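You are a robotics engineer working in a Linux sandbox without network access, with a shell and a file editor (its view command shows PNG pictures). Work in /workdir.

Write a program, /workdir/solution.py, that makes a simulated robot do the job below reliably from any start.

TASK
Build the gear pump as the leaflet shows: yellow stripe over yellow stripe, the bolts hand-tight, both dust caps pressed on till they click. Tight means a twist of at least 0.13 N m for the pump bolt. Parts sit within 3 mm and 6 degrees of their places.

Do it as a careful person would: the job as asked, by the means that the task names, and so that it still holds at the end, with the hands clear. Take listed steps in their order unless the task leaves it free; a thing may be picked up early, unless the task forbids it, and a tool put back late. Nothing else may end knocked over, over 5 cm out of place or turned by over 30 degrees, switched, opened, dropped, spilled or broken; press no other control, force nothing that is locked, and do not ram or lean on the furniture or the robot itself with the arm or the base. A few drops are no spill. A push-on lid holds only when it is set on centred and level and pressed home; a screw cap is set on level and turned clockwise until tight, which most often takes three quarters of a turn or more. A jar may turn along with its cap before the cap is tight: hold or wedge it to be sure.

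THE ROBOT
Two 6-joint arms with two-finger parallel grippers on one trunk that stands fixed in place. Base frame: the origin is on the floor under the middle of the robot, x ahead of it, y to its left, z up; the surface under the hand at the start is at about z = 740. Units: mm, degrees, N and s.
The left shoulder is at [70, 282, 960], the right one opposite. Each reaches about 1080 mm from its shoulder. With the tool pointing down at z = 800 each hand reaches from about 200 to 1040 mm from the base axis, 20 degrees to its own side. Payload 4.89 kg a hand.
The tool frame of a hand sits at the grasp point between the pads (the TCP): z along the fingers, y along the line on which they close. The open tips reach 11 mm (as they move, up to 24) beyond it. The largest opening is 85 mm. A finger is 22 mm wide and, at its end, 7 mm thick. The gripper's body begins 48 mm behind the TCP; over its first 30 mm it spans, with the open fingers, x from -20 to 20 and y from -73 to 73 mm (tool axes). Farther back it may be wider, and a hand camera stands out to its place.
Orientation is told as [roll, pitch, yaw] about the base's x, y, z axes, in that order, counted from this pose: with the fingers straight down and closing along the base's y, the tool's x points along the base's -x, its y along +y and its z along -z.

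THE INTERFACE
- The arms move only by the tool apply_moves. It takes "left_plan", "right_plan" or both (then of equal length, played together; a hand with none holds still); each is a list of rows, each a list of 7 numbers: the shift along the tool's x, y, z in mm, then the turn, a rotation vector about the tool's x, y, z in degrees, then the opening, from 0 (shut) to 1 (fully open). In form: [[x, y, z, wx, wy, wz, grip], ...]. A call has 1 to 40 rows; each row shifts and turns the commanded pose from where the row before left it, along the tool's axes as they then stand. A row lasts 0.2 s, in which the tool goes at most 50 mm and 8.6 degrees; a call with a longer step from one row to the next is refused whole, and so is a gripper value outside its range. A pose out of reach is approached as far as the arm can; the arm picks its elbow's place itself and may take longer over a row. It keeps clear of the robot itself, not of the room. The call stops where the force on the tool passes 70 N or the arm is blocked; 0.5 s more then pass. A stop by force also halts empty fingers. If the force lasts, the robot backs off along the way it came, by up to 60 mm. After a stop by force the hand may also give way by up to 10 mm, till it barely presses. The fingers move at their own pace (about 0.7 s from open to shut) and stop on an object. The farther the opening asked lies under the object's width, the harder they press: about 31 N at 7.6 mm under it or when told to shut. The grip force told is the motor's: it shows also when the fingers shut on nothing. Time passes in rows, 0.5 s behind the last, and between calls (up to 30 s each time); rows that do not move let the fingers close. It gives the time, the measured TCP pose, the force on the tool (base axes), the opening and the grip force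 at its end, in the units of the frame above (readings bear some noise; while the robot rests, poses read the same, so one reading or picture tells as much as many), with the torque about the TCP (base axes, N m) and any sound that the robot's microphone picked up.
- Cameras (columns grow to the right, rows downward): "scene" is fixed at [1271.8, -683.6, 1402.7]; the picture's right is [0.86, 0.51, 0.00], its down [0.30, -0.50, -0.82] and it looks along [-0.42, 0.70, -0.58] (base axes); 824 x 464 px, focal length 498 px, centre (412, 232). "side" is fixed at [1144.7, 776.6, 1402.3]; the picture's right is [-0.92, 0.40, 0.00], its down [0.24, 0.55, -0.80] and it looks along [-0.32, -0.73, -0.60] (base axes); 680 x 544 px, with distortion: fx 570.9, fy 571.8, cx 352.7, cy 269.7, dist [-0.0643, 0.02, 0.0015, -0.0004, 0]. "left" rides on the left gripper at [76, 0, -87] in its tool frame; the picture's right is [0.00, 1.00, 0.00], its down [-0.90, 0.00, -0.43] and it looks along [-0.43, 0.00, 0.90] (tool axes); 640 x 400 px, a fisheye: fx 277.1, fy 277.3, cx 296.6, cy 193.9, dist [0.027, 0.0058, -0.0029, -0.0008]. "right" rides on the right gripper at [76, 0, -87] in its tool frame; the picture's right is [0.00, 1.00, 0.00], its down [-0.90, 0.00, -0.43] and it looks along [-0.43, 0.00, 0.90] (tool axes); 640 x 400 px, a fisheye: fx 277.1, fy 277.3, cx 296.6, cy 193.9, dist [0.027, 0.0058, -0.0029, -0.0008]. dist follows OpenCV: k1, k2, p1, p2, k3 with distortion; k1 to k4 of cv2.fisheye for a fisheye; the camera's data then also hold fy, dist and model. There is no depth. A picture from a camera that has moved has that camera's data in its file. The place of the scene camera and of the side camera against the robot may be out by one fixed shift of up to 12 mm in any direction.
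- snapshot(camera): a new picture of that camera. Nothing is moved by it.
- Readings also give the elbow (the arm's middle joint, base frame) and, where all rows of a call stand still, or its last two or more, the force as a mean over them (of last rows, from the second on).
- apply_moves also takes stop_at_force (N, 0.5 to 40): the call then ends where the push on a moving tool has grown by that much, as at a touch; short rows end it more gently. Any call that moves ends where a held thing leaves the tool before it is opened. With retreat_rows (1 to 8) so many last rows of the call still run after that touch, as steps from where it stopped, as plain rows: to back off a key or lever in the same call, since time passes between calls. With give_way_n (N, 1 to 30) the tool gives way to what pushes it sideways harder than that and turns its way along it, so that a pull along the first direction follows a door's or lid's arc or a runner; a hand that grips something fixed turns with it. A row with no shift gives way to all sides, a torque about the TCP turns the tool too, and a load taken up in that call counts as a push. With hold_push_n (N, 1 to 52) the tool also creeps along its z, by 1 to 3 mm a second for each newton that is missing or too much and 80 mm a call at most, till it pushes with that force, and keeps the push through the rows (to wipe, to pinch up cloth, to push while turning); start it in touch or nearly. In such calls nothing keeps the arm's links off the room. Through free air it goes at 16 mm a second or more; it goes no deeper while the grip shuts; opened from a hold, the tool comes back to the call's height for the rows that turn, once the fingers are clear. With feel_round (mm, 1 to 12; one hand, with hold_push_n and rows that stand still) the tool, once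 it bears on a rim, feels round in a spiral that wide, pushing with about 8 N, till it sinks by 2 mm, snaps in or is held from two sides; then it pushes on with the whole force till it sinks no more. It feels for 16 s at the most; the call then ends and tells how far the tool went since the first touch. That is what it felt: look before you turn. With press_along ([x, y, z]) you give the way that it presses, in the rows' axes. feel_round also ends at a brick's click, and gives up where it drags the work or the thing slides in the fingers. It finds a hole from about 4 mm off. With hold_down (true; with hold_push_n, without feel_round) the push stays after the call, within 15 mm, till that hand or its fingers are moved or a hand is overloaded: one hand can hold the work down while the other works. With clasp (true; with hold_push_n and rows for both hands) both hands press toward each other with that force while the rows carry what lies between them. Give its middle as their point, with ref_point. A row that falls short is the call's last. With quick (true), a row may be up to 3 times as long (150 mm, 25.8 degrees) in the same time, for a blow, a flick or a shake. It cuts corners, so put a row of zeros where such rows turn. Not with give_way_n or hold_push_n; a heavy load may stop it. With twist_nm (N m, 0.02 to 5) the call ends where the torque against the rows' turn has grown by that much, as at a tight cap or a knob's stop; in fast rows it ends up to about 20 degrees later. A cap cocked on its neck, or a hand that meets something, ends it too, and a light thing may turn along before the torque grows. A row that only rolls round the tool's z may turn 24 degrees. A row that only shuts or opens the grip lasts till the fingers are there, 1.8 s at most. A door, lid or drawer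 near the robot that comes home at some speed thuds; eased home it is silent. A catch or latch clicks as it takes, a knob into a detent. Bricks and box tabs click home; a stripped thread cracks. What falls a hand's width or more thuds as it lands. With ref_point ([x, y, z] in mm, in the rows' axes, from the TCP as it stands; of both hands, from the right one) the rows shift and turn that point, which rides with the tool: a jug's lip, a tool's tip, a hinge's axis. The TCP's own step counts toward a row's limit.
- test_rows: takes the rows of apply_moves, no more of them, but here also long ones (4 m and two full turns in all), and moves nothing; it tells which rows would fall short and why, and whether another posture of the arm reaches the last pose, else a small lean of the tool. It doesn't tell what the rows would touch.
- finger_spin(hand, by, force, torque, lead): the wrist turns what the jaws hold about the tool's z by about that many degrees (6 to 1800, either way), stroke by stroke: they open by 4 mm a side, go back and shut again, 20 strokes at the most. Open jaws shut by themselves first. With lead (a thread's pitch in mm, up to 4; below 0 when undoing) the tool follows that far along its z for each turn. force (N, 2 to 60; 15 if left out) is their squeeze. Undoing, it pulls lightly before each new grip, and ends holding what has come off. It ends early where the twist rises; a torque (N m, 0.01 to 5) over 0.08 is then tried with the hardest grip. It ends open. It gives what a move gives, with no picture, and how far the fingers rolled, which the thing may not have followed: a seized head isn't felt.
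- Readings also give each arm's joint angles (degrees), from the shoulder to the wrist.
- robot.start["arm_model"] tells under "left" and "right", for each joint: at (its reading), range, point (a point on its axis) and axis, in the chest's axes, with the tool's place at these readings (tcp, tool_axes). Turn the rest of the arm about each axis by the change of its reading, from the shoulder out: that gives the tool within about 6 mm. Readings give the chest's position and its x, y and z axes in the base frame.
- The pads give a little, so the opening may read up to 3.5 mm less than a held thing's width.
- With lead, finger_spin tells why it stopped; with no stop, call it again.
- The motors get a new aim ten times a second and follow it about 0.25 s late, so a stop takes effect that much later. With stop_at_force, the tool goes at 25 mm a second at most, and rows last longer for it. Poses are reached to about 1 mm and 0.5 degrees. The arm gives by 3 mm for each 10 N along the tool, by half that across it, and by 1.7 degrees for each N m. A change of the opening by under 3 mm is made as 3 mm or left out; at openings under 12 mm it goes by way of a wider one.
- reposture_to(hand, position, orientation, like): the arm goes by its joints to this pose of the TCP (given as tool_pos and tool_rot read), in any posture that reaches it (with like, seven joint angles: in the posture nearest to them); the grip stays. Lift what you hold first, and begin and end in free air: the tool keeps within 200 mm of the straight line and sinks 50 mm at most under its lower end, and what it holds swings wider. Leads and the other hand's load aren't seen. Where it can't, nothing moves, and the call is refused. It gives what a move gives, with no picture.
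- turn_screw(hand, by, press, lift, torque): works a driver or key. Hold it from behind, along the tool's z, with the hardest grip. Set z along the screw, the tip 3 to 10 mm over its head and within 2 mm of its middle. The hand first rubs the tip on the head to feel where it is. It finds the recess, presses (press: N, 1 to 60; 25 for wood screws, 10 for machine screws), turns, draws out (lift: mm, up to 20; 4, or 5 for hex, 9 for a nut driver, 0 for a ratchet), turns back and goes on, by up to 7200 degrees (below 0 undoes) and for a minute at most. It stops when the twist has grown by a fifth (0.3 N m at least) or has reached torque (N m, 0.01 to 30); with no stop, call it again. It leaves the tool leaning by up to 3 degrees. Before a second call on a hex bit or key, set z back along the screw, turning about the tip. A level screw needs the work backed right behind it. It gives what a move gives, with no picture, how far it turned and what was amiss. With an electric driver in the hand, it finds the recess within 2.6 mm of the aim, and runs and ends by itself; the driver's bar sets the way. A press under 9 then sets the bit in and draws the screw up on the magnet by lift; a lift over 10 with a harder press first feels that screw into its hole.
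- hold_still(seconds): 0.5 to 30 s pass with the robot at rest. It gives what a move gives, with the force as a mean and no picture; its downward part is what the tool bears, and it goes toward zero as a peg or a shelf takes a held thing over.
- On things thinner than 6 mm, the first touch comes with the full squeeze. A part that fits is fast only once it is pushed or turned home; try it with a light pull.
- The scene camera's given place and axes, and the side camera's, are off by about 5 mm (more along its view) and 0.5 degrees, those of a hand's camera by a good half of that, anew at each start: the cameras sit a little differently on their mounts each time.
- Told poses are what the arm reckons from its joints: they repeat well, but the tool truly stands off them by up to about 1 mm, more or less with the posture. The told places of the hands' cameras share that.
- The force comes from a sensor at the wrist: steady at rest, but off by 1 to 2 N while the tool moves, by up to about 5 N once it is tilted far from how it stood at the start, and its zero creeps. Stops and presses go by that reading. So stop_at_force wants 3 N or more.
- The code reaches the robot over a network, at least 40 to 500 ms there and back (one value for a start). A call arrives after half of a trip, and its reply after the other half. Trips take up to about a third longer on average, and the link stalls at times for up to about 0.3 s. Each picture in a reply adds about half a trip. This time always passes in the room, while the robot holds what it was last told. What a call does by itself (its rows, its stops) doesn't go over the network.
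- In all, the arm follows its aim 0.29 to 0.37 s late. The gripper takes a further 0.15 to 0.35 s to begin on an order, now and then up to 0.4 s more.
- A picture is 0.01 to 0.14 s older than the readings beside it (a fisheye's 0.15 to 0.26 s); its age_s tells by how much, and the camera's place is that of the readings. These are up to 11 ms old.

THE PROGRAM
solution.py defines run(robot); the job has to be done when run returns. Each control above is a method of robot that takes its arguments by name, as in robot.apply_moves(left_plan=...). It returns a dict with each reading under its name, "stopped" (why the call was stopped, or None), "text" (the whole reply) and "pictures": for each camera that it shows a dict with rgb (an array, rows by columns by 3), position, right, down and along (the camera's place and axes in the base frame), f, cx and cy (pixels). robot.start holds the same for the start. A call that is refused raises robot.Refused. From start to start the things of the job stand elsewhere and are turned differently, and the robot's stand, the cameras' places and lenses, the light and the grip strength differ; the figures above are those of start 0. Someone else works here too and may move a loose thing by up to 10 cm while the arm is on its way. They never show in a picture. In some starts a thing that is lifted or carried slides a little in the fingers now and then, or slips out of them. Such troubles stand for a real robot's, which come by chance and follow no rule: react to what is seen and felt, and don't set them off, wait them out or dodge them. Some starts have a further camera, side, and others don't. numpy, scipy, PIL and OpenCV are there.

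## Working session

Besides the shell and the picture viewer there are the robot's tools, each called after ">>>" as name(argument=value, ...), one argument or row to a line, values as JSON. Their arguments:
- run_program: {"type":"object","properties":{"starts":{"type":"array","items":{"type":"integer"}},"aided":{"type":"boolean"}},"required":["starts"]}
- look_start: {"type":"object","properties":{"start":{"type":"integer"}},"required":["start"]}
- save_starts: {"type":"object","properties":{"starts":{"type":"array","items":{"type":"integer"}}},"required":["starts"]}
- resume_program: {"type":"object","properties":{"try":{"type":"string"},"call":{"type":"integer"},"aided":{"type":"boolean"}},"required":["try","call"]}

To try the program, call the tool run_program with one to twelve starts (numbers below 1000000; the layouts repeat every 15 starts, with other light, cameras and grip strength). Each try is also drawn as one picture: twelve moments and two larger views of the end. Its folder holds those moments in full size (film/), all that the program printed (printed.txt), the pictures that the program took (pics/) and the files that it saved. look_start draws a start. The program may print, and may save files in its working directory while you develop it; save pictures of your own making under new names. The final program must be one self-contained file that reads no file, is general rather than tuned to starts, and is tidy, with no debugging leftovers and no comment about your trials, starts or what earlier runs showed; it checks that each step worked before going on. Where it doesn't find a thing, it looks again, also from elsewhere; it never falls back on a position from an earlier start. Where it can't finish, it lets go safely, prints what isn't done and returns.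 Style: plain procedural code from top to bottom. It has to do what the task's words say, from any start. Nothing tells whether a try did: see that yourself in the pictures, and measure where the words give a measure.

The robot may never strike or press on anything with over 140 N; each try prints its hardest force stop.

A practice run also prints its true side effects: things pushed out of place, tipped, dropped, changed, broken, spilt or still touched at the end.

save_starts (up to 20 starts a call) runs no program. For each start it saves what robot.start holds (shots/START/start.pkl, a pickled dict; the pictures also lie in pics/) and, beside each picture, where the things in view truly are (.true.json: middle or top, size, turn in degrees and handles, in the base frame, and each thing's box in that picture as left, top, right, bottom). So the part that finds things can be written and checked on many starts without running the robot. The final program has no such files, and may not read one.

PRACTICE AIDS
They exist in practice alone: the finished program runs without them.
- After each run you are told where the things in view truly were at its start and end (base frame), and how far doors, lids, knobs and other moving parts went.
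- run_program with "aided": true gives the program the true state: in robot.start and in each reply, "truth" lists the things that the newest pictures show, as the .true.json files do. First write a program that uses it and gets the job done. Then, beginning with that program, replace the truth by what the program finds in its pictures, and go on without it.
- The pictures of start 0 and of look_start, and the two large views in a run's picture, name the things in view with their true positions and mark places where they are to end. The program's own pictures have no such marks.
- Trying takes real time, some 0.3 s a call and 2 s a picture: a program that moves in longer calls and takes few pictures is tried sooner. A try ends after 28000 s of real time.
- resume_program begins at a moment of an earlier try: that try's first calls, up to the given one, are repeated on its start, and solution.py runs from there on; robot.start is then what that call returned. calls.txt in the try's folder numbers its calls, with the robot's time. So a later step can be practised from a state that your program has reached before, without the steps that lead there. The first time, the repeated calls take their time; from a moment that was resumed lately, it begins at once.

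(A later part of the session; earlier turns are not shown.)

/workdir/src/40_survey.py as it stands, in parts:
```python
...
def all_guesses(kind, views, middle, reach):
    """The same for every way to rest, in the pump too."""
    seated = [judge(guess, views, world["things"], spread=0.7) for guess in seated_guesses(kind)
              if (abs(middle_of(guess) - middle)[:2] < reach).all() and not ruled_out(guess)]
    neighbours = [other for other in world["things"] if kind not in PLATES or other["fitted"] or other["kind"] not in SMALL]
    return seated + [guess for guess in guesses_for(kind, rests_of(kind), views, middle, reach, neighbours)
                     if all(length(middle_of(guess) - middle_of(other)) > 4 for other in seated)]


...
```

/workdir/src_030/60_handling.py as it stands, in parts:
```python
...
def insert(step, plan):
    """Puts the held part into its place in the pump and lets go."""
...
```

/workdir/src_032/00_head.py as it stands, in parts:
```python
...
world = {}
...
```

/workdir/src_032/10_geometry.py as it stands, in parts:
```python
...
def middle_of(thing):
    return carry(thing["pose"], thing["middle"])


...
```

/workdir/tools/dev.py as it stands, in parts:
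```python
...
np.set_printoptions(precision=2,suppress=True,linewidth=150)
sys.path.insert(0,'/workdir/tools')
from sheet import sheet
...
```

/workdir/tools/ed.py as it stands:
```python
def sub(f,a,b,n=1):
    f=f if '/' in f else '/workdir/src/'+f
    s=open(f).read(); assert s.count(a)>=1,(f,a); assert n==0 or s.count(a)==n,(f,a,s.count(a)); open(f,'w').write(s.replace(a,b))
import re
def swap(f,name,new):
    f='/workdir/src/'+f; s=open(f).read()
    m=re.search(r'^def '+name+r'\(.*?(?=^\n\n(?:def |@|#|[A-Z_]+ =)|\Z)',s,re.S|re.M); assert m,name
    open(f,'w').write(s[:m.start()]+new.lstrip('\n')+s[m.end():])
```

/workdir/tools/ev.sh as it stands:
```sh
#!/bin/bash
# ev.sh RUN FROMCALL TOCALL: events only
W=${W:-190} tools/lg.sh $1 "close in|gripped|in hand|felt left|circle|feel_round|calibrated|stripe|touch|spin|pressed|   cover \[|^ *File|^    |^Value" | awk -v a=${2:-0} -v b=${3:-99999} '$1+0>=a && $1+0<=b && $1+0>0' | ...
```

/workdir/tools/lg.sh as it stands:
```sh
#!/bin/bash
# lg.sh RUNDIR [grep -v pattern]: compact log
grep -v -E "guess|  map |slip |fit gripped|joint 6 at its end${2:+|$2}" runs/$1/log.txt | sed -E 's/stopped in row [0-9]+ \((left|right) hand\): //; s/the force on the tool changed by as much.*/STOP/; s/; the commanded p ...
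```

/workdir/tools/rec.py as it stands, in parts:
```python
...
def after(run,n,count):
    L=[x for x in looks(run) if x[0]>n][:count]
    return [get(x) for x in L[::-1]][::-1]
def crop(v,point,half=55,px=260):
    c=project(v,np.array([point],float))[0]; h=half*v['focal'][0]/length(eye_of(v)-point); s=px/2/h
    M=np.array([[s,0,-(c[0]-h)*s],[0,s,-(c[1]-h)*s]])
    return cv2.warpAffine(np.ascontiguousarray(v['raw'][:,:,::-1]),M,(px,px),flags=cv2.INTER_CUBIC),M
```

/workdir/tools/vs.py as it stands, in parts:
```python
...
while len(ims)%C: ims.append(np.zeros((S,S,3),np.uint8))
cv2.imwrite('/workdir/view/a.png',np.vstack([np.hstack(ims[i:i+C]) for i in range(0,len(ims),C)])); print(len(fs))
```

```bash
cd /workdir; echo 62; tools/ev.sh 033_start62 300 390; tools/ev.sh 033_start62 500 704; echo 70; tools/ev.sh 033_start70 120 200;  tools/ev.sh 033_start70 490 716; echo 63; tools/ev.sh 033_start63 430 606
```

```text
62
 307 604 !! apply_moves stopped: None heard: thud 
 308 608 INJECT [801.2 -3.0 782.5]
 309 609 TROUBLE the arm was stopped on its way @move_part>fetch>set_down>travel
 329 642 found dowel lying 740.0 [853.5 22.8 744.] axis [0.8 0.5 0.] merit 0.3 share 0.6 False true [854. 22. 744.]
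 329 642 plan dowel [853.5 22.8 744.] lying fetch left tilt 30 cost 6.6 lying [632.5 3.3 744.]
 358 700 found dowel lying 740.0 [869.2 25. 744.] axis [0.8 0.5 -0.] merit 0.3 share 0.6 False true [870. 25. 744.]
 358 700 TROUBLE the fingers missed the dowel @move_part>fetch>pick
 359 703 plan dowel [869.2 25. 744.] lying fetch left tilt 22 cost 7.2 lying [632.5 3.3 744.]
 388 757 found dowel lying 740.0 [884.4 25.7 748.3] axis [0.8 0.4 -0.2] merit 0.1 share 0.4 False true [893. 29. 744.]
 388 757 TROUBLE the fingers missed the dowel @move_part>fetch>pick
 389 760 GAVE UP
 389 760 STEP 4 wear plate cpu 103
 389 760 plan wear plate [862.6 195.5 753.] upright fit left tilt 36 cost 3.2 [839.7 -100. 800.9]
 510 1000 STEP 6 drive gear cpu 121
 510 1000 plan drive gear [709.2 337.5 790.] upright fit left tilt 28 cost 1.1 [839.7 -84.5 752.9]
 524 1029 INJECT [799.9 12.3 757.3]
 525 1029 !! apply_moves stopped: None heard: thud, thud 
 525 1030 TROUBLE the arm was stopped on its way @move_part>fit>travel
 545 1065 found drive gear upright 754.0 [839.2 -84.3 802.9] axis [-0. -0. 1.] merit 0.1 share 0.4 True true [195. 184. 16.]
 554 1080 found drive gear upright 740.0 [673.4 -126.2 790.] axis [0. -0. 1.] merit 0.0 share 0.1 False true [195. 184. 16.]
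 563 1094 found drive gear upright 740.0 [500.2 74.7 790.] axis [0. 0. 1.] merit 0.0 share 0.0 False true [195. 184. 16.]
 704 1328 GAVE UP
 704 1328 TROUBLE too many attempts at the drive gear @ build>do_step>do_step
70
 123 238 found bushing upright 740.0 [646.3 171.4 750.] axis [-0. -0. 1.] merit 0.4 share 0.8 False true [646. 171. 750.]
 124 248 STEP 0 bushing cpu 38
 124 248 plan bushing [586.0 276.2 750.] upright fit left tilt 0 cost 1.5 [840.5 115.7 789.6]
 137 274 INJECT [646.5 226.7 751.6]
 138 276 TROUBLE the arm was stopped on its way @move_part>fit>travel
 158 312 found bushing upright 740.0 [611.2 255.0 750.] axis [-0. 0. 1.] merit 0.4 share 0.8 False true [611. 255. 750.]
 158 312 plan bushing [611.2 255.0 750.] upright fit left tilt 0 cost 1.5 [840.5 115.7 789.6]
 187 369 found bushing upright 740.0 [658.0 221.9 750.] axis [-0. 0. 1.] merit 0.4 share 0.7 False true [658. 222. 750.]
 187 369 TROUBLE the fingers missed the bushing @move_part>fit>pick
 188 371 plan bushing [646.3 171.4 750.] upright fit left tilt 10 cost 1.5 [840.5 115.7 789.6]
 492 992 found idler gear lying 740.0 [849.6 -9.7 758.] axis [-0.0 -1. -0.] merit 0.3 share 0.6 False true [849. -10. 758.]
 492 992 plan idler gear [849.6 -9.7 758.] lying fit right tilt 38 cost 1.5 [839.6 84.6 791.5]
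 511 1034 !! apply_moves stopped: it sank and bears again, or is held from two sides
 517 1072 STEP 6 drive gear cpu 115
 517 1072 plan drive gear [743.2 237.3 790.] upright fit left tilt 20 cost 0.7 [840.5 115.7 753.6]
 530 1095 INJECT [807.2 128.8 823.5]
 531 1095 !! apply_moves stopped: None heard: thud, thud 
 531 1097 TROUBLE the arm was stopped on its way @move_part>fit>travel
 551 1132 found drive gear upright 754.0 [840.7 116.8 803.6] axis [0. 0. 1.] merit 0.0 share 0.3 True true [199. 504. 16.]
 562 1160 found drive gear upright 785.0 [916.0 -20.1 835.] axis [0. -0. 1.] merit 0.0 share 0.2 False true [199. 504. 16.]
 572 1186 found drive gear upright 785.0 [920.9 -60.0 835.] axis [0. 0. 1.] merit 0.0 share 0.0 False true [199. 504. 16.]
 716 1438 GAVE UP
 716 1438 TROUBLE too many attempts at the drive gear @ build>do_step>do_step
63
 434 917 found wear plate upright 740.0 [826.3 -94.5 744.] axis [-0. -0. 1.] merit 0.6 share 0.9 False true [826. -95. 744.]
 434 917 plan wear plate [826.3 -94.5 744.] upright drag right tilt 15 cost 4.1 [30. 0. 0.]
 437 954 shove: moved 0.8 0.0 true [826. -95. 744.]
 460 1004 found wear plate upright 740.0 [854.3 -94.3 744.] axis [0. -0. 1.] merit 0.6 share 0.9 False true [854. -95. 744.]
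 460 1004 plan wear plate [854.3 -94.3 744.] upright fit right tilt 28 cost 2.2 [860.2 100.5 802.2]
 471 1030 TROUBLE the hand is caught @move_part>fit>pick>draw_back
 472 1033 TROUBLE the hand is caught @ recover>draw_back
 473 1035 TROUBLE the hand is caught @ recover>draw_back
 493 1072 found wear plate upright 740.0 [866.4 -90.4 744.] axis [0. -0. 1.] merit 0.6 share 0.9 False true [866. -91. 744.]
 493 1072 plan wear plate [866.4 -90.4 744.] upright fit right tilt 36 cost 2.3 [860.2 100.5 802.2]
 518 1142 STEP 5 idler gear cpu 227
 518 1142 plan idler gear [749.0 -130.4 813.] upright fit left tilt 20 cost 0.6 [860.0 115.6 792.0]
 540 1191 STEP 6 drive gear cpu 230
 540 1191 plan drive gear [895.8 -50.5 790.] upright fit left tilt 28 cost 1.2 [860.0 84.6 754.0]
 543 1196 plan drive gear [945.4 -46.9 790.] upright fit left tilt 36 cost 1.4 [860.0 84.6 754.0]
 572 1253 found drive gear lying 740.0 [939.9 -50.0 758.] axis [1. -0.0 -0.] merit 0.3 share 0.7 False true [940. -50. 758.]
 572 1253 TROUBLE the fingers missed the drive gear @move_part>fit>pick
 573 1257 plan drive gear [939.9 -50.0 758.] lying fetch right tilt 30 cost 5.0 lying [695. -500. 758.]
 604 1324 found drive gear lying 740.0 [941.2 -27.4 758.] axis [1. -0.0 -0.] merit 0.3 share 0.7 False true [941. -28. 758.]
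 604 1324 TROUBLE the fingers missed the drive gear @move_part>fetch>pick
 605 1329 GAVE UP
 605 1329 TROUBLE too many attempts at the drive gear @ build>do_step>do_step
 606 1335 END 11 left; pics 153 cpu 248
```

```bash
cd /workdir; python - <<'E'
import sys; sys.path.insert(0,'/workdir/tools')
from ed import *
sub('40_survey.py','if (abs(middle_of(guess) - middle)[:2] < reach).all()','if (abs(middle_of(guess)[:2] - middle[:2]) < reach).all()')
E
grep -v guess runs/033_start62/log.txt | awk '$1>=329 && $1<=372' | cut -c1-170;  grep -v guess runs/033_start66/log.txt | awk '$1>=432 && $1<=492' | cut -c1-170; grep -v guess runs/033_start63/log.txt | awk '$1>=460 && $1<=590' | grep -v -E "felt|circle|touch|in hand" | cut -c1-170
```

```text
 329    642    found dowel lying 740.0 [853.58  22.88 744.  ] axis [0.82 0.58 0.  ] merit 0.30 share 0.61 False true [854.  22. 744.]
 329    642   plan dowel [853.58  22.88 744.  ] lying fetch left tilt 30 cost 6.6 lying [632.5    3.35 744.  ]
 332    654    close in 55.0 lying [853.75  23.   744.  ] moved 0.2 0.1 true [854.  22. 744.]
 335    658    close in 22 lying [853.9   23.39 744.  ] moved 0.6 0.2 true [854.  22. 744.]
 337    663    gripped 0.0 [-1.6 -0.1  5.2]
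 358    700    found dowel lying 740.0 [869.22  25.   744.  ] axis [ 0.86  0.51 -0.  ] merit 0.31 share 0.68 False true [870.  25. 744.]
 358    700   TROUBLE the fingers missed the dowel @ place_part>move_part>fetch>pick
 359    703   plan dowel [869.22  25.   744.  ] lying fetch left tilt 22 cost 7.2 lying [632.5    3.35 744.  ]
 362    711    close in 55.0 lying [870.01  25.69 744.  ] moved 1.3 1.5 true [870.  25. 744.]
 365    715    close in 22 lying [869.97  25.72 744.  ] moved 1.3 1.2 true [870.  25. 744.]
 367    720    gripped 0.0 [-1.2 -0.6  5. ]
 432   1014 STEP 3 dowel cpu 123
 432   1014   plan dowel [820.2 -95.4 743.3] lying fetch right tilt 12 cost 7.4 lying [ 807.5  -446.65  744.  ]
 435   1020    close in 55.0 lying [819.82 -95.11 743.3 ] moved 2.0 4.3 true [820. -95. 744.]
 438   1025    close in 22 lying [819.46 -94.76 743.3 ] moved 2.8 5.5 true [820. -95. 744.]
 440   1030    gripped 0.0 [-7.2  1.  13.4]
 461   1072    found dowel lying 740.0 [ 837.82 -101.26  744.  ] axis [-0.96  0.29  0.  ] merit 0.29 share 0.61 False true [ 838. -100.  744.]
 461   1072   TROUBLE the fingers missed the dowel @ place_part>move_part>fetch>pick
 462   1075   plan dowel [ 837.82 -101.26  744.  ] lying fetch right tilt 22 cost 9.8 lying [ 673.35 -437.5   744.  ]
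 466   1089    close in 55.0 lying [ 837.72 -101.32  744.  ] moved 0.3 0.6 true [ 838. -100.  744.]
 469   1093    close in 22 lying [ 837.54 -101.06  744.  ] moved 0.5 1.2 true [ 838. -100.  744.]
 471   1098    gripped 0.0 [-1.  -0.2  4.8]
 492   1136    found dowel lying 740.0 [847.33 -98.39 744.  ] axis [-0.96  0.26  0.  ] merit 0.18 share 0.53 False true [848. -97. 744.]
 492   1136   TROUBLE the fingers missed the dowel @ place_part>move_part>fetch>pick
 460   1004    found wear plate upright 740.0 [854.39 -94.35 744.  ] axis [ 0. -0.  1.] merit 0.62 share 0.90 False true [854. -95. 744.]
 460   1004   plan wear plate [854.39 -94.35 744.  ] upright fit right tilt 28 cost 2.2  [860.27 100.54 802.24]
 463   1016    close in 55.0 upright [853.87 -94.54 744.  ] moved 0.6 0.1 true [854. -95. 744.]
 466   1021    close in 22 upright [853.88 -94.98 744.  ] moved 0.8 0.0 true [854. -95. 744.]
 468   1026    gripped 58.0 [-3.7 -1.8  1.3]
 470   1028    fit gripped [-0.01 -0.23 -0.01] share 0.80
 470   1028    slip [ 0.12 -0.06 -0.11] [ 0.25 -0.1  -0.1 ]
 471   1030   TROUBLE the hand is caught @ place_part>move_part>fit>pick>draw_back
 472   1033   TROUBLE the hand is caught @ recover>draw_back
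 473   1035   TROUBLE the hand is caught @ recover>draw_back
 493   1072    found wear plate upright 740.0 [866.42 -90.42 744.  ] axis [ 0. -0.  1.] merit 0.66 share 0.97 False true [866. -91. 744.]
 493   1072   plan wear plate [866.42 -90.42 744.  ] upright fit right tilt 36 cost 2.3  [860.27 100.54 802.24]
 496   1084    close in 55.0 upright [865.97 -90.45 744.  ] moved 0.4 0.1 true [866. -91. 744.]
 499   1089    close in 22 upright [866.19 -90.49 744.  ] moved 0.2 0.0 true [866. -91. 744.]
 501   1094    gripped 58.0 [-2.7 -0.2  0.2]
 503   1095    fit gripped [-0.11 -0.18 -0.08] share 0.86
 503   1095    slip [ 0.38 -0.29  0.02] [-0.18 -0.1  -0.03]
 518   1142 STEP 5 idler gear cpu 227
 518   1142   plan idler gear [ 749.08 -130.42  813.  ] upright fit left tilt 20 cost 0.6  [860.08 115.61 792.01]
 521   1151    close in 55.0 upright [ 749.81 -130.46  813.  ] moved 0.7 0.0 true [ 750. -131.  813.]
 524   1156    close in 22 upright [ 750.36 -130.48  813.  ] moved 1.3 0.0 true [ 750. -131.  813.]
 526   1160    gripped 12.0 [-1.2 -1.3 -0.1]
 528   1161    fit gripped [0.4  0.21 0.15] share 0.57
 528   1161    slip [ 0.28 -0.4  -0.47] [0.2 0.1 0. ]
 540   1191 STEP 6 drive gear cpu 230
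 540   1191   plan drive gear [895.84 -50.59 790.  ] upright fit left tilt 28 cost 1.2  [860.01  84.61 754.01]
 543   1196    close in 55.0 upright [945.42 -46.98 790.  ] moved 49.7 0.0 true [940. -50. 758.]
 543   1196   plan drive gear [945.42 -46.98 790.  ] upright fit left tilt 36 cost 1.4  [860.01  84.61 754.01]
 546   1201    close in 55.0 upright [945.79 -45.13 790.  ] moved 1.9 0.0 true [940. -50. 758.]
 549   1206    close in 22 upright [946.88 -45.81 790.  ] moved 1.9 0.0 true [940. -50. 758.]
 551   1210    gripped 0.0 [-0.4  0.6 -0.6]
 572   1253    found drive gear lying 740.0 [939.94 -50.09 758.  ] axis [ 1.   -0.06 -0.  ] merit 0.33 share 0.72 False true [940. -50. 758.]
 572   1253   TROUBLE the fingers missed the drive gear @ place_part>move_part>fit>pick
 573   1257   plan drive gear [939.94 -50.09 758.  ] lying fetch right tilt 30 cost 5.0 lying [ 695. -500.  758.]
 578   1274    close in 55.0 lying [939.65 -49.93 758.  ] moved 2.5 2.7 true [940. -50. 758.]
 581   1279    close in 22 lying [940.1  -49.62 758.  ] moved 3.4 3.4 true [940. -50. 758.]
 583   1284    gripped 21.2 [-2.2 -1.1  0.8]
```

```bash
cd /workdir; cat > tools/pics.py <<'E'
"""pics.py RUN n count x y z [half]: crops of the looks after call n round a point -> view/a.png"""
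import sys; sys.path.insert(0,'/workdir/tools')
from rec import *
run,n,count=sys.argv[1],int(sys.argv[2]),int(sys.argv[3]); p=np.array([float(a) for a in sys.argv[4:7]]); half=float(sys.argv[7]) if len(sys.argv)>7 else 70
ims=[]
for v in after(run,n,count):
    im=crop(v,p,half,320)[0]; cv2.putText(im,str(v['n']),(4,16),0,0.5,(255,255,255),1); ims.append(im)
while len(ims)%3: ims.append(0*ims[0])
cv2.imwrite('/workdir/view/a.png',np.vstack([np.hstack(ims[i:i+3]) for i in range(0,len(ims),3)]))
E
python tools/pics.py 033_start63 455 6 860 -90 750 100
```

```text
(no output)
```

View /workdir/view/a.png

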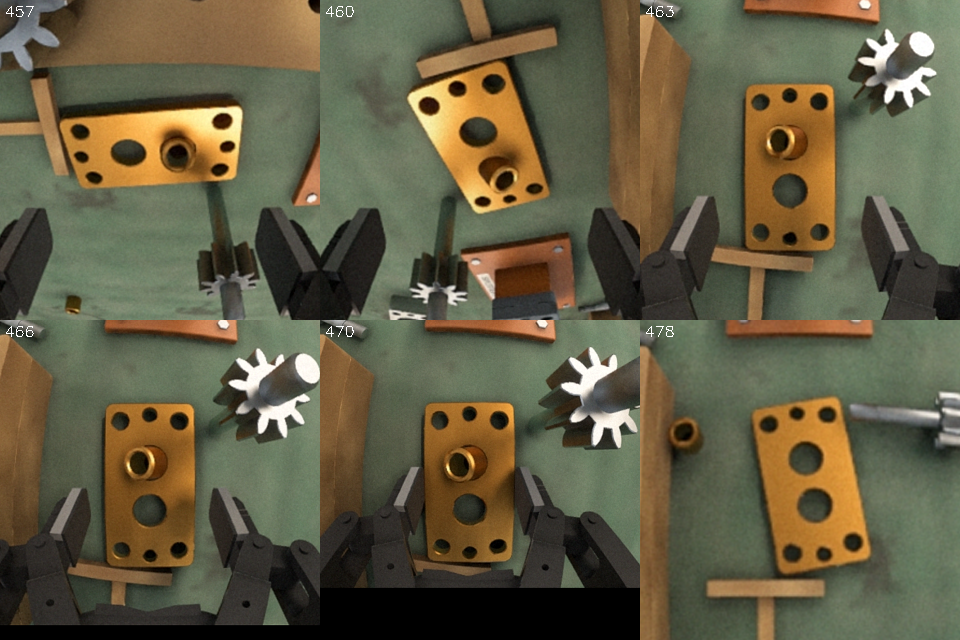

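```bash
cd /workdir; python tools/pics.py 033_start63 570 6 940 -50 758 80; python - <<'E'
import sys; sys.path.insert(0,'/workdir/tools')
from rec import *
for v in after('033_start63',575,2): print(v['n'],v['tool'].round(2), world['grip'])
E
```

```text
578 [[  0.86  -0.06   0.5  948.3 ]
 [ -0.05  -1.    -0.03 -50.  ]
 [  0.5   -0.    -0.87 825.6 ]
 [  0.     0.     0.     1.  ]] {'left': 85, 'right': 26}
581 [[  0.86  -0.1    0.5  964.  ]
 [ -0.09  -1.    -0.05 -52.5 ]
 [  0.5   -0.    -0.87 798.  ]
 [  0.     0.     0.     1.  ]] {'left': 85, 'right': 26}
```

View /workdir/view/a.png

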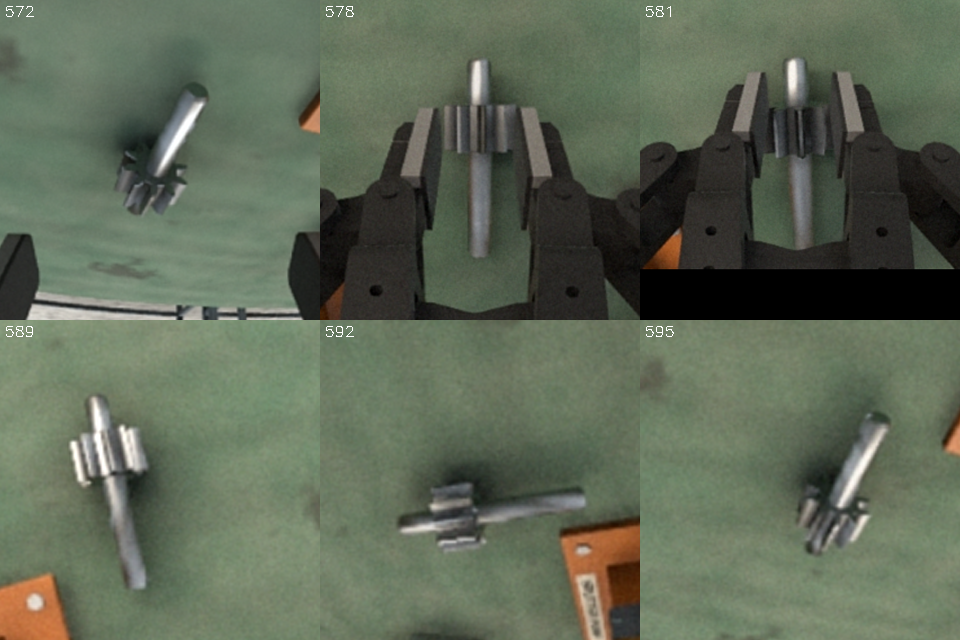

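```bash
cd /workdir; for a in "60 270 335" "61 600 790" "61 790 930" "61 1480 1860" "64 330 510" "64 680 720" "64 2060 2157" "65 380 420" "68 600 650"; do set -- $a; echo "== $1"; W=170 tools/ev.sh 033_start$1 $2 $3 | grep -v -E "STEP|stopped on its way|operands" | head -12; done
```

```text
== 60
== 61
 604 1199 INJECT [867.0 -15.8 870.5]
 605 1199 !! apply_moves stopped: None heard: thud, thud, thud, thud 
 606 1201 !! apply_moves stopped: None heard: thud 
 625 1235 found bushing lying 740.0 [818.1 59.8 756.6] axis [0.9 0.0 0.2] merit 0.0 share 0.3 False true [860. 15. 800.]
 634 1255 found bushing lying 740.0 [819.7 75.3 758.] axis [1. -0.0 0.] merit 0.0 share 0.4 False true [860. 15. 800.]
 643 1279 found bushing lying 740.0 [814.9 -56.6 754.2] axis [-0.8 0.1 -0.5] merit 0.0 share 0.2 False true [860. -15. 800.]
 783 1506 GAVE UP
== 61
 923 1721 GAVE UP
 923 1721 plan cover [961.9 397.5 761.] upright fit left tilt 0 cost 2.5 [859.5 -0.1 832.4]
== 61
1485 2790 plan red cap [620. 200. 749.] upside down fetch left tilt 10 cost 31.7 upside down [620. 200. 758.]
1501 2818 plan red cap [620. 200. 749.] upside down fetch left tilt 10 cost 31.7 upside down [620. 200. 758.]
1517 2846 plan red cap [620. 200. 749.] upside down fetch left tilt 10 cost 31.7 upside down [620. 200. 758.]
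1533 2874 plan red cap [620. 200. 749.] upside down fetch left tilt 10 cost 31.7 upside down [620. 200. 758.]
1549 2901 plan red cap [620. 200. 749.] upside down fetch left tilt 10 cost 31.7 upside down [620. 200. 758.]
1565 2928 plan red cap [620. 200. 749.] upside down fetch left tilt 10 cost 31.7 upside down [620. 200. 758.]
1581 2955 plan red cap [620. 200. 749.] upside down fetch left tilt 10 cost 31.7 upside down [620. 200. 758.]
1597 2982 plan red cap [620. 200. 749.] upside down fetch left tilt 10 cost 31.7 upside down [620. 200. 758.]
1613 3010 plan red cap [620. 200. 749.] upside down fetch left tilt 10 cost 31.7 upside down [620. 200. 758.]
1629 3038 plan red cap [620. 200. 749.] upside down fetch left tilt 10 cost 31.7 upside down [620. 200. 758.]
1645 3065 plan red cap [620. 200. 749.] upside down fetch left tilt 10 cost 31.7 upside down [620. 200. 758.]
1661 3092 plan red cap [620. 200. 749.] upside down fetch left tilt 10 cost 31.7 upside down [620. 200. 758.]
== 64
 349 744 found dowel lying 747.9 [855.7 71.5 751.9] axis [0.9 0.3 -0.] merit 0.0 share 0.4 False true [851. 68. 752.]
 358 762 found dowel upright 790.0 [840.7 -45.6 814.9] axis [0. -0. 1.] merit 0.0 share 0.2 True true [840. 46. 815.]
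 367 778 found dowel upright 740.0 [778.6 -21.3 765.] axis [0. -0. 1.] merit 0.0 share 0.2 False true [840. 46. 815.]
 505 1039 GAVE UP
 505 1039 plan wear plate [865.3 296.2 753.] upright fit left tilt 28 cost 3.5 [840.8 0.4 801.9]
== 64
 693 1440 INJECT [732.4 -157.4 752.9]
 695 1442 !! apply_moves stopped: the held thing left the tool3.5, -157.9, 796.7]
 695 1444 TROUBLE the hand is caught @ recover>draw_back
 696 1446 plan housing [734.4 -156.6 751.] upright fit right tilt 10 cost 1.5 [840.3 -0.0 810.0]
 699 1450 plan housing [733.5 -187.8 751.] upright fit right tilt 20 cost 1.5 [840.3 -0.0 810.0]
== 64
2086 4505 found blue cap upside down 740.0 [621.0 50.6 749.] axis [0. 0. -1.] merit 0.5 share 0.8 False true [620. 51. 749.]
2086 4505 plan blue cap [621.0 50.6 749.] upside down fetch right tilt 60 cost 14.1 lying [615.5 -217.2 751.5]
2121 4581 found blue cap lying 740.0 [619.3 -224.6 751.5] axis [-0.4 0.8 -0.] merit 0.5 share 0.8 False true [619. -225. 751.]
2121 4581 plan blue cap [619.3 -224.6 751.5] lying fetch right tilt 45 cost 7.5 upright [620. 50. 740.]
2156 4653 found blue cap upside down 740.0 [620.2 50.1 749.] axis [0. 0. -1.] merit 0.5 share 0.9 False true [620. 50. 749.]
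2156 4653 GAVE UP
2157 4660 END 0 left; pics 541 cpu 506
== 65
 396 940 found wear plate upright 801.7 [835.8 136.2 805.7] axis [0. 0. 1.] merit 0.0 share 0.2 False true [842. 164. 801.]
 405 968 found wear plate upright 740.0 [835.4 166.7 752.] axis [0. 0. 1.] merit 0.0 share 0.2 False true [842. 164. 801.]
 414 989 found wear plate upright 801.7 [836.3 136.1 805.7] axis [-0. 0. 1.] merit 0.1 share 0.3 False true [842. 164. 801.]
== 68
 610 1296 found cover upright 740.0 [855.5 187.0 773.2] axis [0.0 -0.1 0.9] merit 0.0 share 0.2 False true [862. 173. 769.]
 619 1314 found cover upright 740.0 [880.4 204.0 761.] axis [-0. 0. 1.] merit 0.0 share 0.1 False true [862. 173. 769.]
 629 1342 found cover upright 832.7 [860.5 -99.8 854.1] axis [0. 0. 1.] merit 0.0 share 0.2 True true [862. 173. 769.]
```

```bash
cd /workdir; python tools/pics.py 033_start64 340 3 851 68 752 50; cp view/a.png /tmp/1.png; python tools/pics.py 033_start65 387 3 842 164 801 80; cp view/a.png /tmp/2.png; python tools/pics.py 033_start68 601 3 862 173 769 80; cp view/a.png /tmp/3.png; python -c "
import cv2,numpy as np
cv2.imwrite('/workdir/view/a.png',np.vstack([cv2.imread('/tmp/%d.png'%i) for i in (1,2,3)]))"; grep -E "guess" runs/033_start64/log.txt | awk '$1>=335 && $1<=349' | cut -c1-150; tools/ev.sh 033_start60 200 420 | cut -c1-150;  tools/ev.sh 033_start60 740 850 | cut -c1-150
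```

```text
 340    724       guess dowel lying 740.0 [852.4  68.2 752. ] 25 ev 0.21 share 0.62
 340    724       guess dowel lying 740.0 [852.4  68.3 752. ] -154 ev 0.22 share 0.61
 340    724       guess dowel lying 747.9028934659812 [852.4  68.3 751.9] 26 ev 0.22 share 0.63
 340    724       guess dowel lying 747.9028934659812 [852.4  68.3 751.9] -154 ev 0.22 share 0.60
 203 428 !! apply_moves stopped: it sank and bears again, or is held from two sides
 208 449 STEP 3 dowel cpu 57
 208 449 plan dowel [804.7 -104.7 744.] lying fetch right tilt 15 cost 6.8 lying [782.5 -421.6 744.]
 221 478 INJECT [809.3 -398.4 770.5]
 222 480 TROUBLE the arm was stopped on its way @move_part>fetch>set_down>travel
 242 511 found dowel upright 740.0 [697.5 -634.9 765.] axis [-0. -0. 1.] merit 0.0 share 0.0 False true [697. -688. 744.]
 251 526 found dowel upright 740.0 [860.0 -266.6 765.] axis [-0. 0. 1.] merit 0.0 share 0.2 False true [860. -46. 815.]
 261 556 found dowel upright 740.0 [1098.7 -186.7 765.] axis [-0. -0. 1.] merit 0.0 share 0.0 False true [860. -46. 815.]
 402 818 GAVE UP
 402 818 STEP 4 wear plate cpu 68
 402 818 plan wear plate [840.6 -287.9 753.] upright fit right tilt 36 cost 3.4 [860.0 0.2 801.6]
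 415 846 INJECT [942.8 -118.4 776.6]
 416 848 TROUBLE the arm was stopped on its way @move_part>fit>travel
 761 1632 STEP 10 cover cpu 160
 761 1632 plan cover [939.3 341.0 761.] upright fit left tilt 20 cost 1.3 [859.9 -0.2 832.1]
 775 1661 INJECT [934.7 264.1 752.8]
 776 1664 TROUBLE the arm was stopped on its way @move_part>fit>travel
 797 1708 TROUBLE the cover could not be set down @ recover>set_down
 817 1750 TROUBLE the cover could not be set down @ recover>set_down
 839 1788 found cover upright 740.0 [935.9 384.5 761.] axis [0. -0. 1.] merit 0.4 share 0.7 False true [936. 385. 761.]
 839 1788 plan cover [935.9 384.5 761.] upright fit left tilt 20 cost 1.2 [859.9 -0.2 832.1]
```

View /workdir/view/a.png

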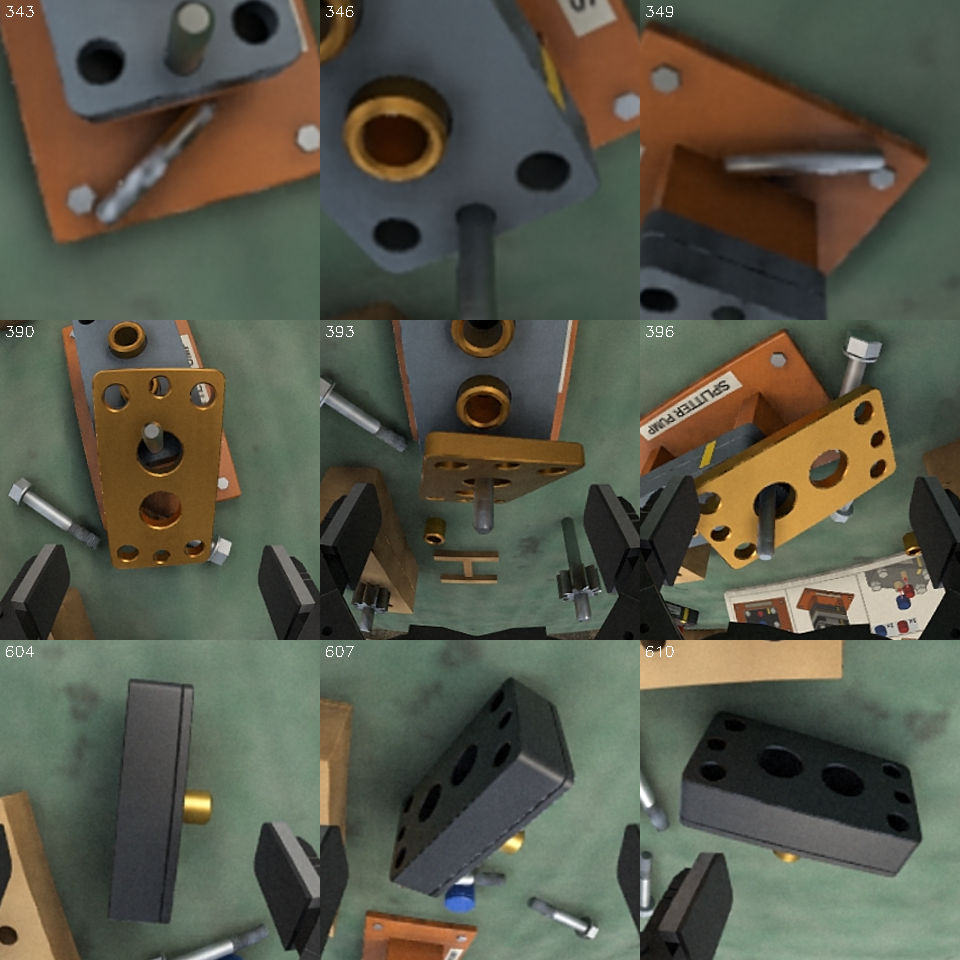

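```bash
cd /workdir; python tools/pics.py 033_start64 2103 6 619 -225 751 22; tools/ev.sh 033_start64 1150 2157 | grep -E "cap" | grep found | cut -c1-130 | head -12; grep guess runs/033_start64/log.txt | awk '$1==2121' | cut -c1-120
```

```text
1181 2564 found red cap upright 740.0 [760.5 -41.0 749.] axis [-0. -0. 1.] merit 0.5 share 0.8 False true [760. -41. 749.]
1239 2697 found blue cap upside down 740.0 [844.8 -138.0 749.] axis [0. 0. -1.] merit 0.6 share 0.9 False true [775. -290. 768.]
1274 2775 found blue cap lying 740.0 [624.9 -222.2 751.5] axis [-0.4 0.8 -0.] merit 0.5 share 0.8 False true [624. -222. 751.]
1309 2847 found blue cap upside down 740.0 [620.3 50.3 749.] axis [0. 0. -1.] merit 0.5 share 0.8 False true [620. 50. 749.]
1344 2924 found blue cap lying 740.0 [617.5 -225.7 751.5] axis [-0.4 0.8 -0.] merit 0.5 share 0.8 False true [617. -226. 751.]
1379 2995 found blue cap upside down 740.0 [620.5 50.3 749.] axis [0. -0. -1.] merit 0.5 share 0.8 False true [620. 50. 749.]
1414 3070 found blue cap lying 740.0 [620.2 -224.4 751.5] axis [-0.4 0.8 0.] merit 0.5 share 0.9 False true [620. -224. 751.]
1449 3142 found blue cap upside down 740.0 [620.5 50.1 749.] axis [0. 0. -1.] merit 0.5 share 0.8 False true [620. 50. 749.]
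1484 3218 found blue cap lying 740.0 [619.1 -225.1 751.5] axis [-0.5 0.8 -0.] merit 0.5 share 0.8 False true [619. -225. 751.]
1519 3290 found blue cap upside down 740.0 [620.6 50.4 749.] axis [0. 0. -1.] merit 0.5 share 0.9 False true [620. 50. 749.]
1554 3366 found blue cap lying 740.0 [622.2 -223.0 751.5] axis [-0.4 0.8 -0.] merit 0.5 share 0.8 False true [622. -223. 751.]
1596 3462 found blue cap upside down 740.0 [620.4 50.3 749.] axis [0. 0. -1.] merit 0.5 share 0.8 False true [620. 50. 749.]
2121   4581       guess blue cap upright 740.0 [ 619.9 -225.8  749. ] -0 ev 0.65 share 0.53
2121   4581       guess blue cap lying 740.0 [ 619.4 -224.6  751.5] 119 ev 0.65 share 0.86
2121   4581       guess blue cap lying 740.0 [ 619.  -224.2  751.5] -61 ev 0.66 share 0.76
2121   4581       guess blue cap lying 740.0 [ 619.1 -224.2  751.5] -59 ev 0.66 share 0.79
2121   4581       guess blue cap lying 740.0 [ 619.5 -224.6  751. ] 119 ev 0.67 share 0.89
2121   4581       guess blue cap lying 740.0 [ 619.6 -224.7  751.1] 118 ev 0.66 share 0.95
2121   4581       guess blue cap lying 740.0 [ 619.1 -224.1  751.2] 120 ev 0.66 share 0.84
2121   4581       guess blue cap lying 740.0 [ 619.2 -224.3  751.2] -60 ev 0.67 share 0.80
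2121   4581       guess blue cap lying 740.0 [ 619.  -224.1  751.3] -60 ev 0.67 share 0.86
2121   4581       guess blue cap lying 740.0 [ 619.4 -224.7  751.4] -62 ev 0.65 share 0.88
2121   4581       guess blue cap lying 740.0 [ 619.2 -224.3  751.2] -59 ev 0.67 share 0.82
2121   4581       guess blue cap lying 740.0 [ 619.  -224.1  751.2] -59 ev 0.67 share 0.87
2121   4581       guess blue cap lying 740.0 [ 619.4 -224.6  751.4] -61 ev 0.65 share 0.87
```

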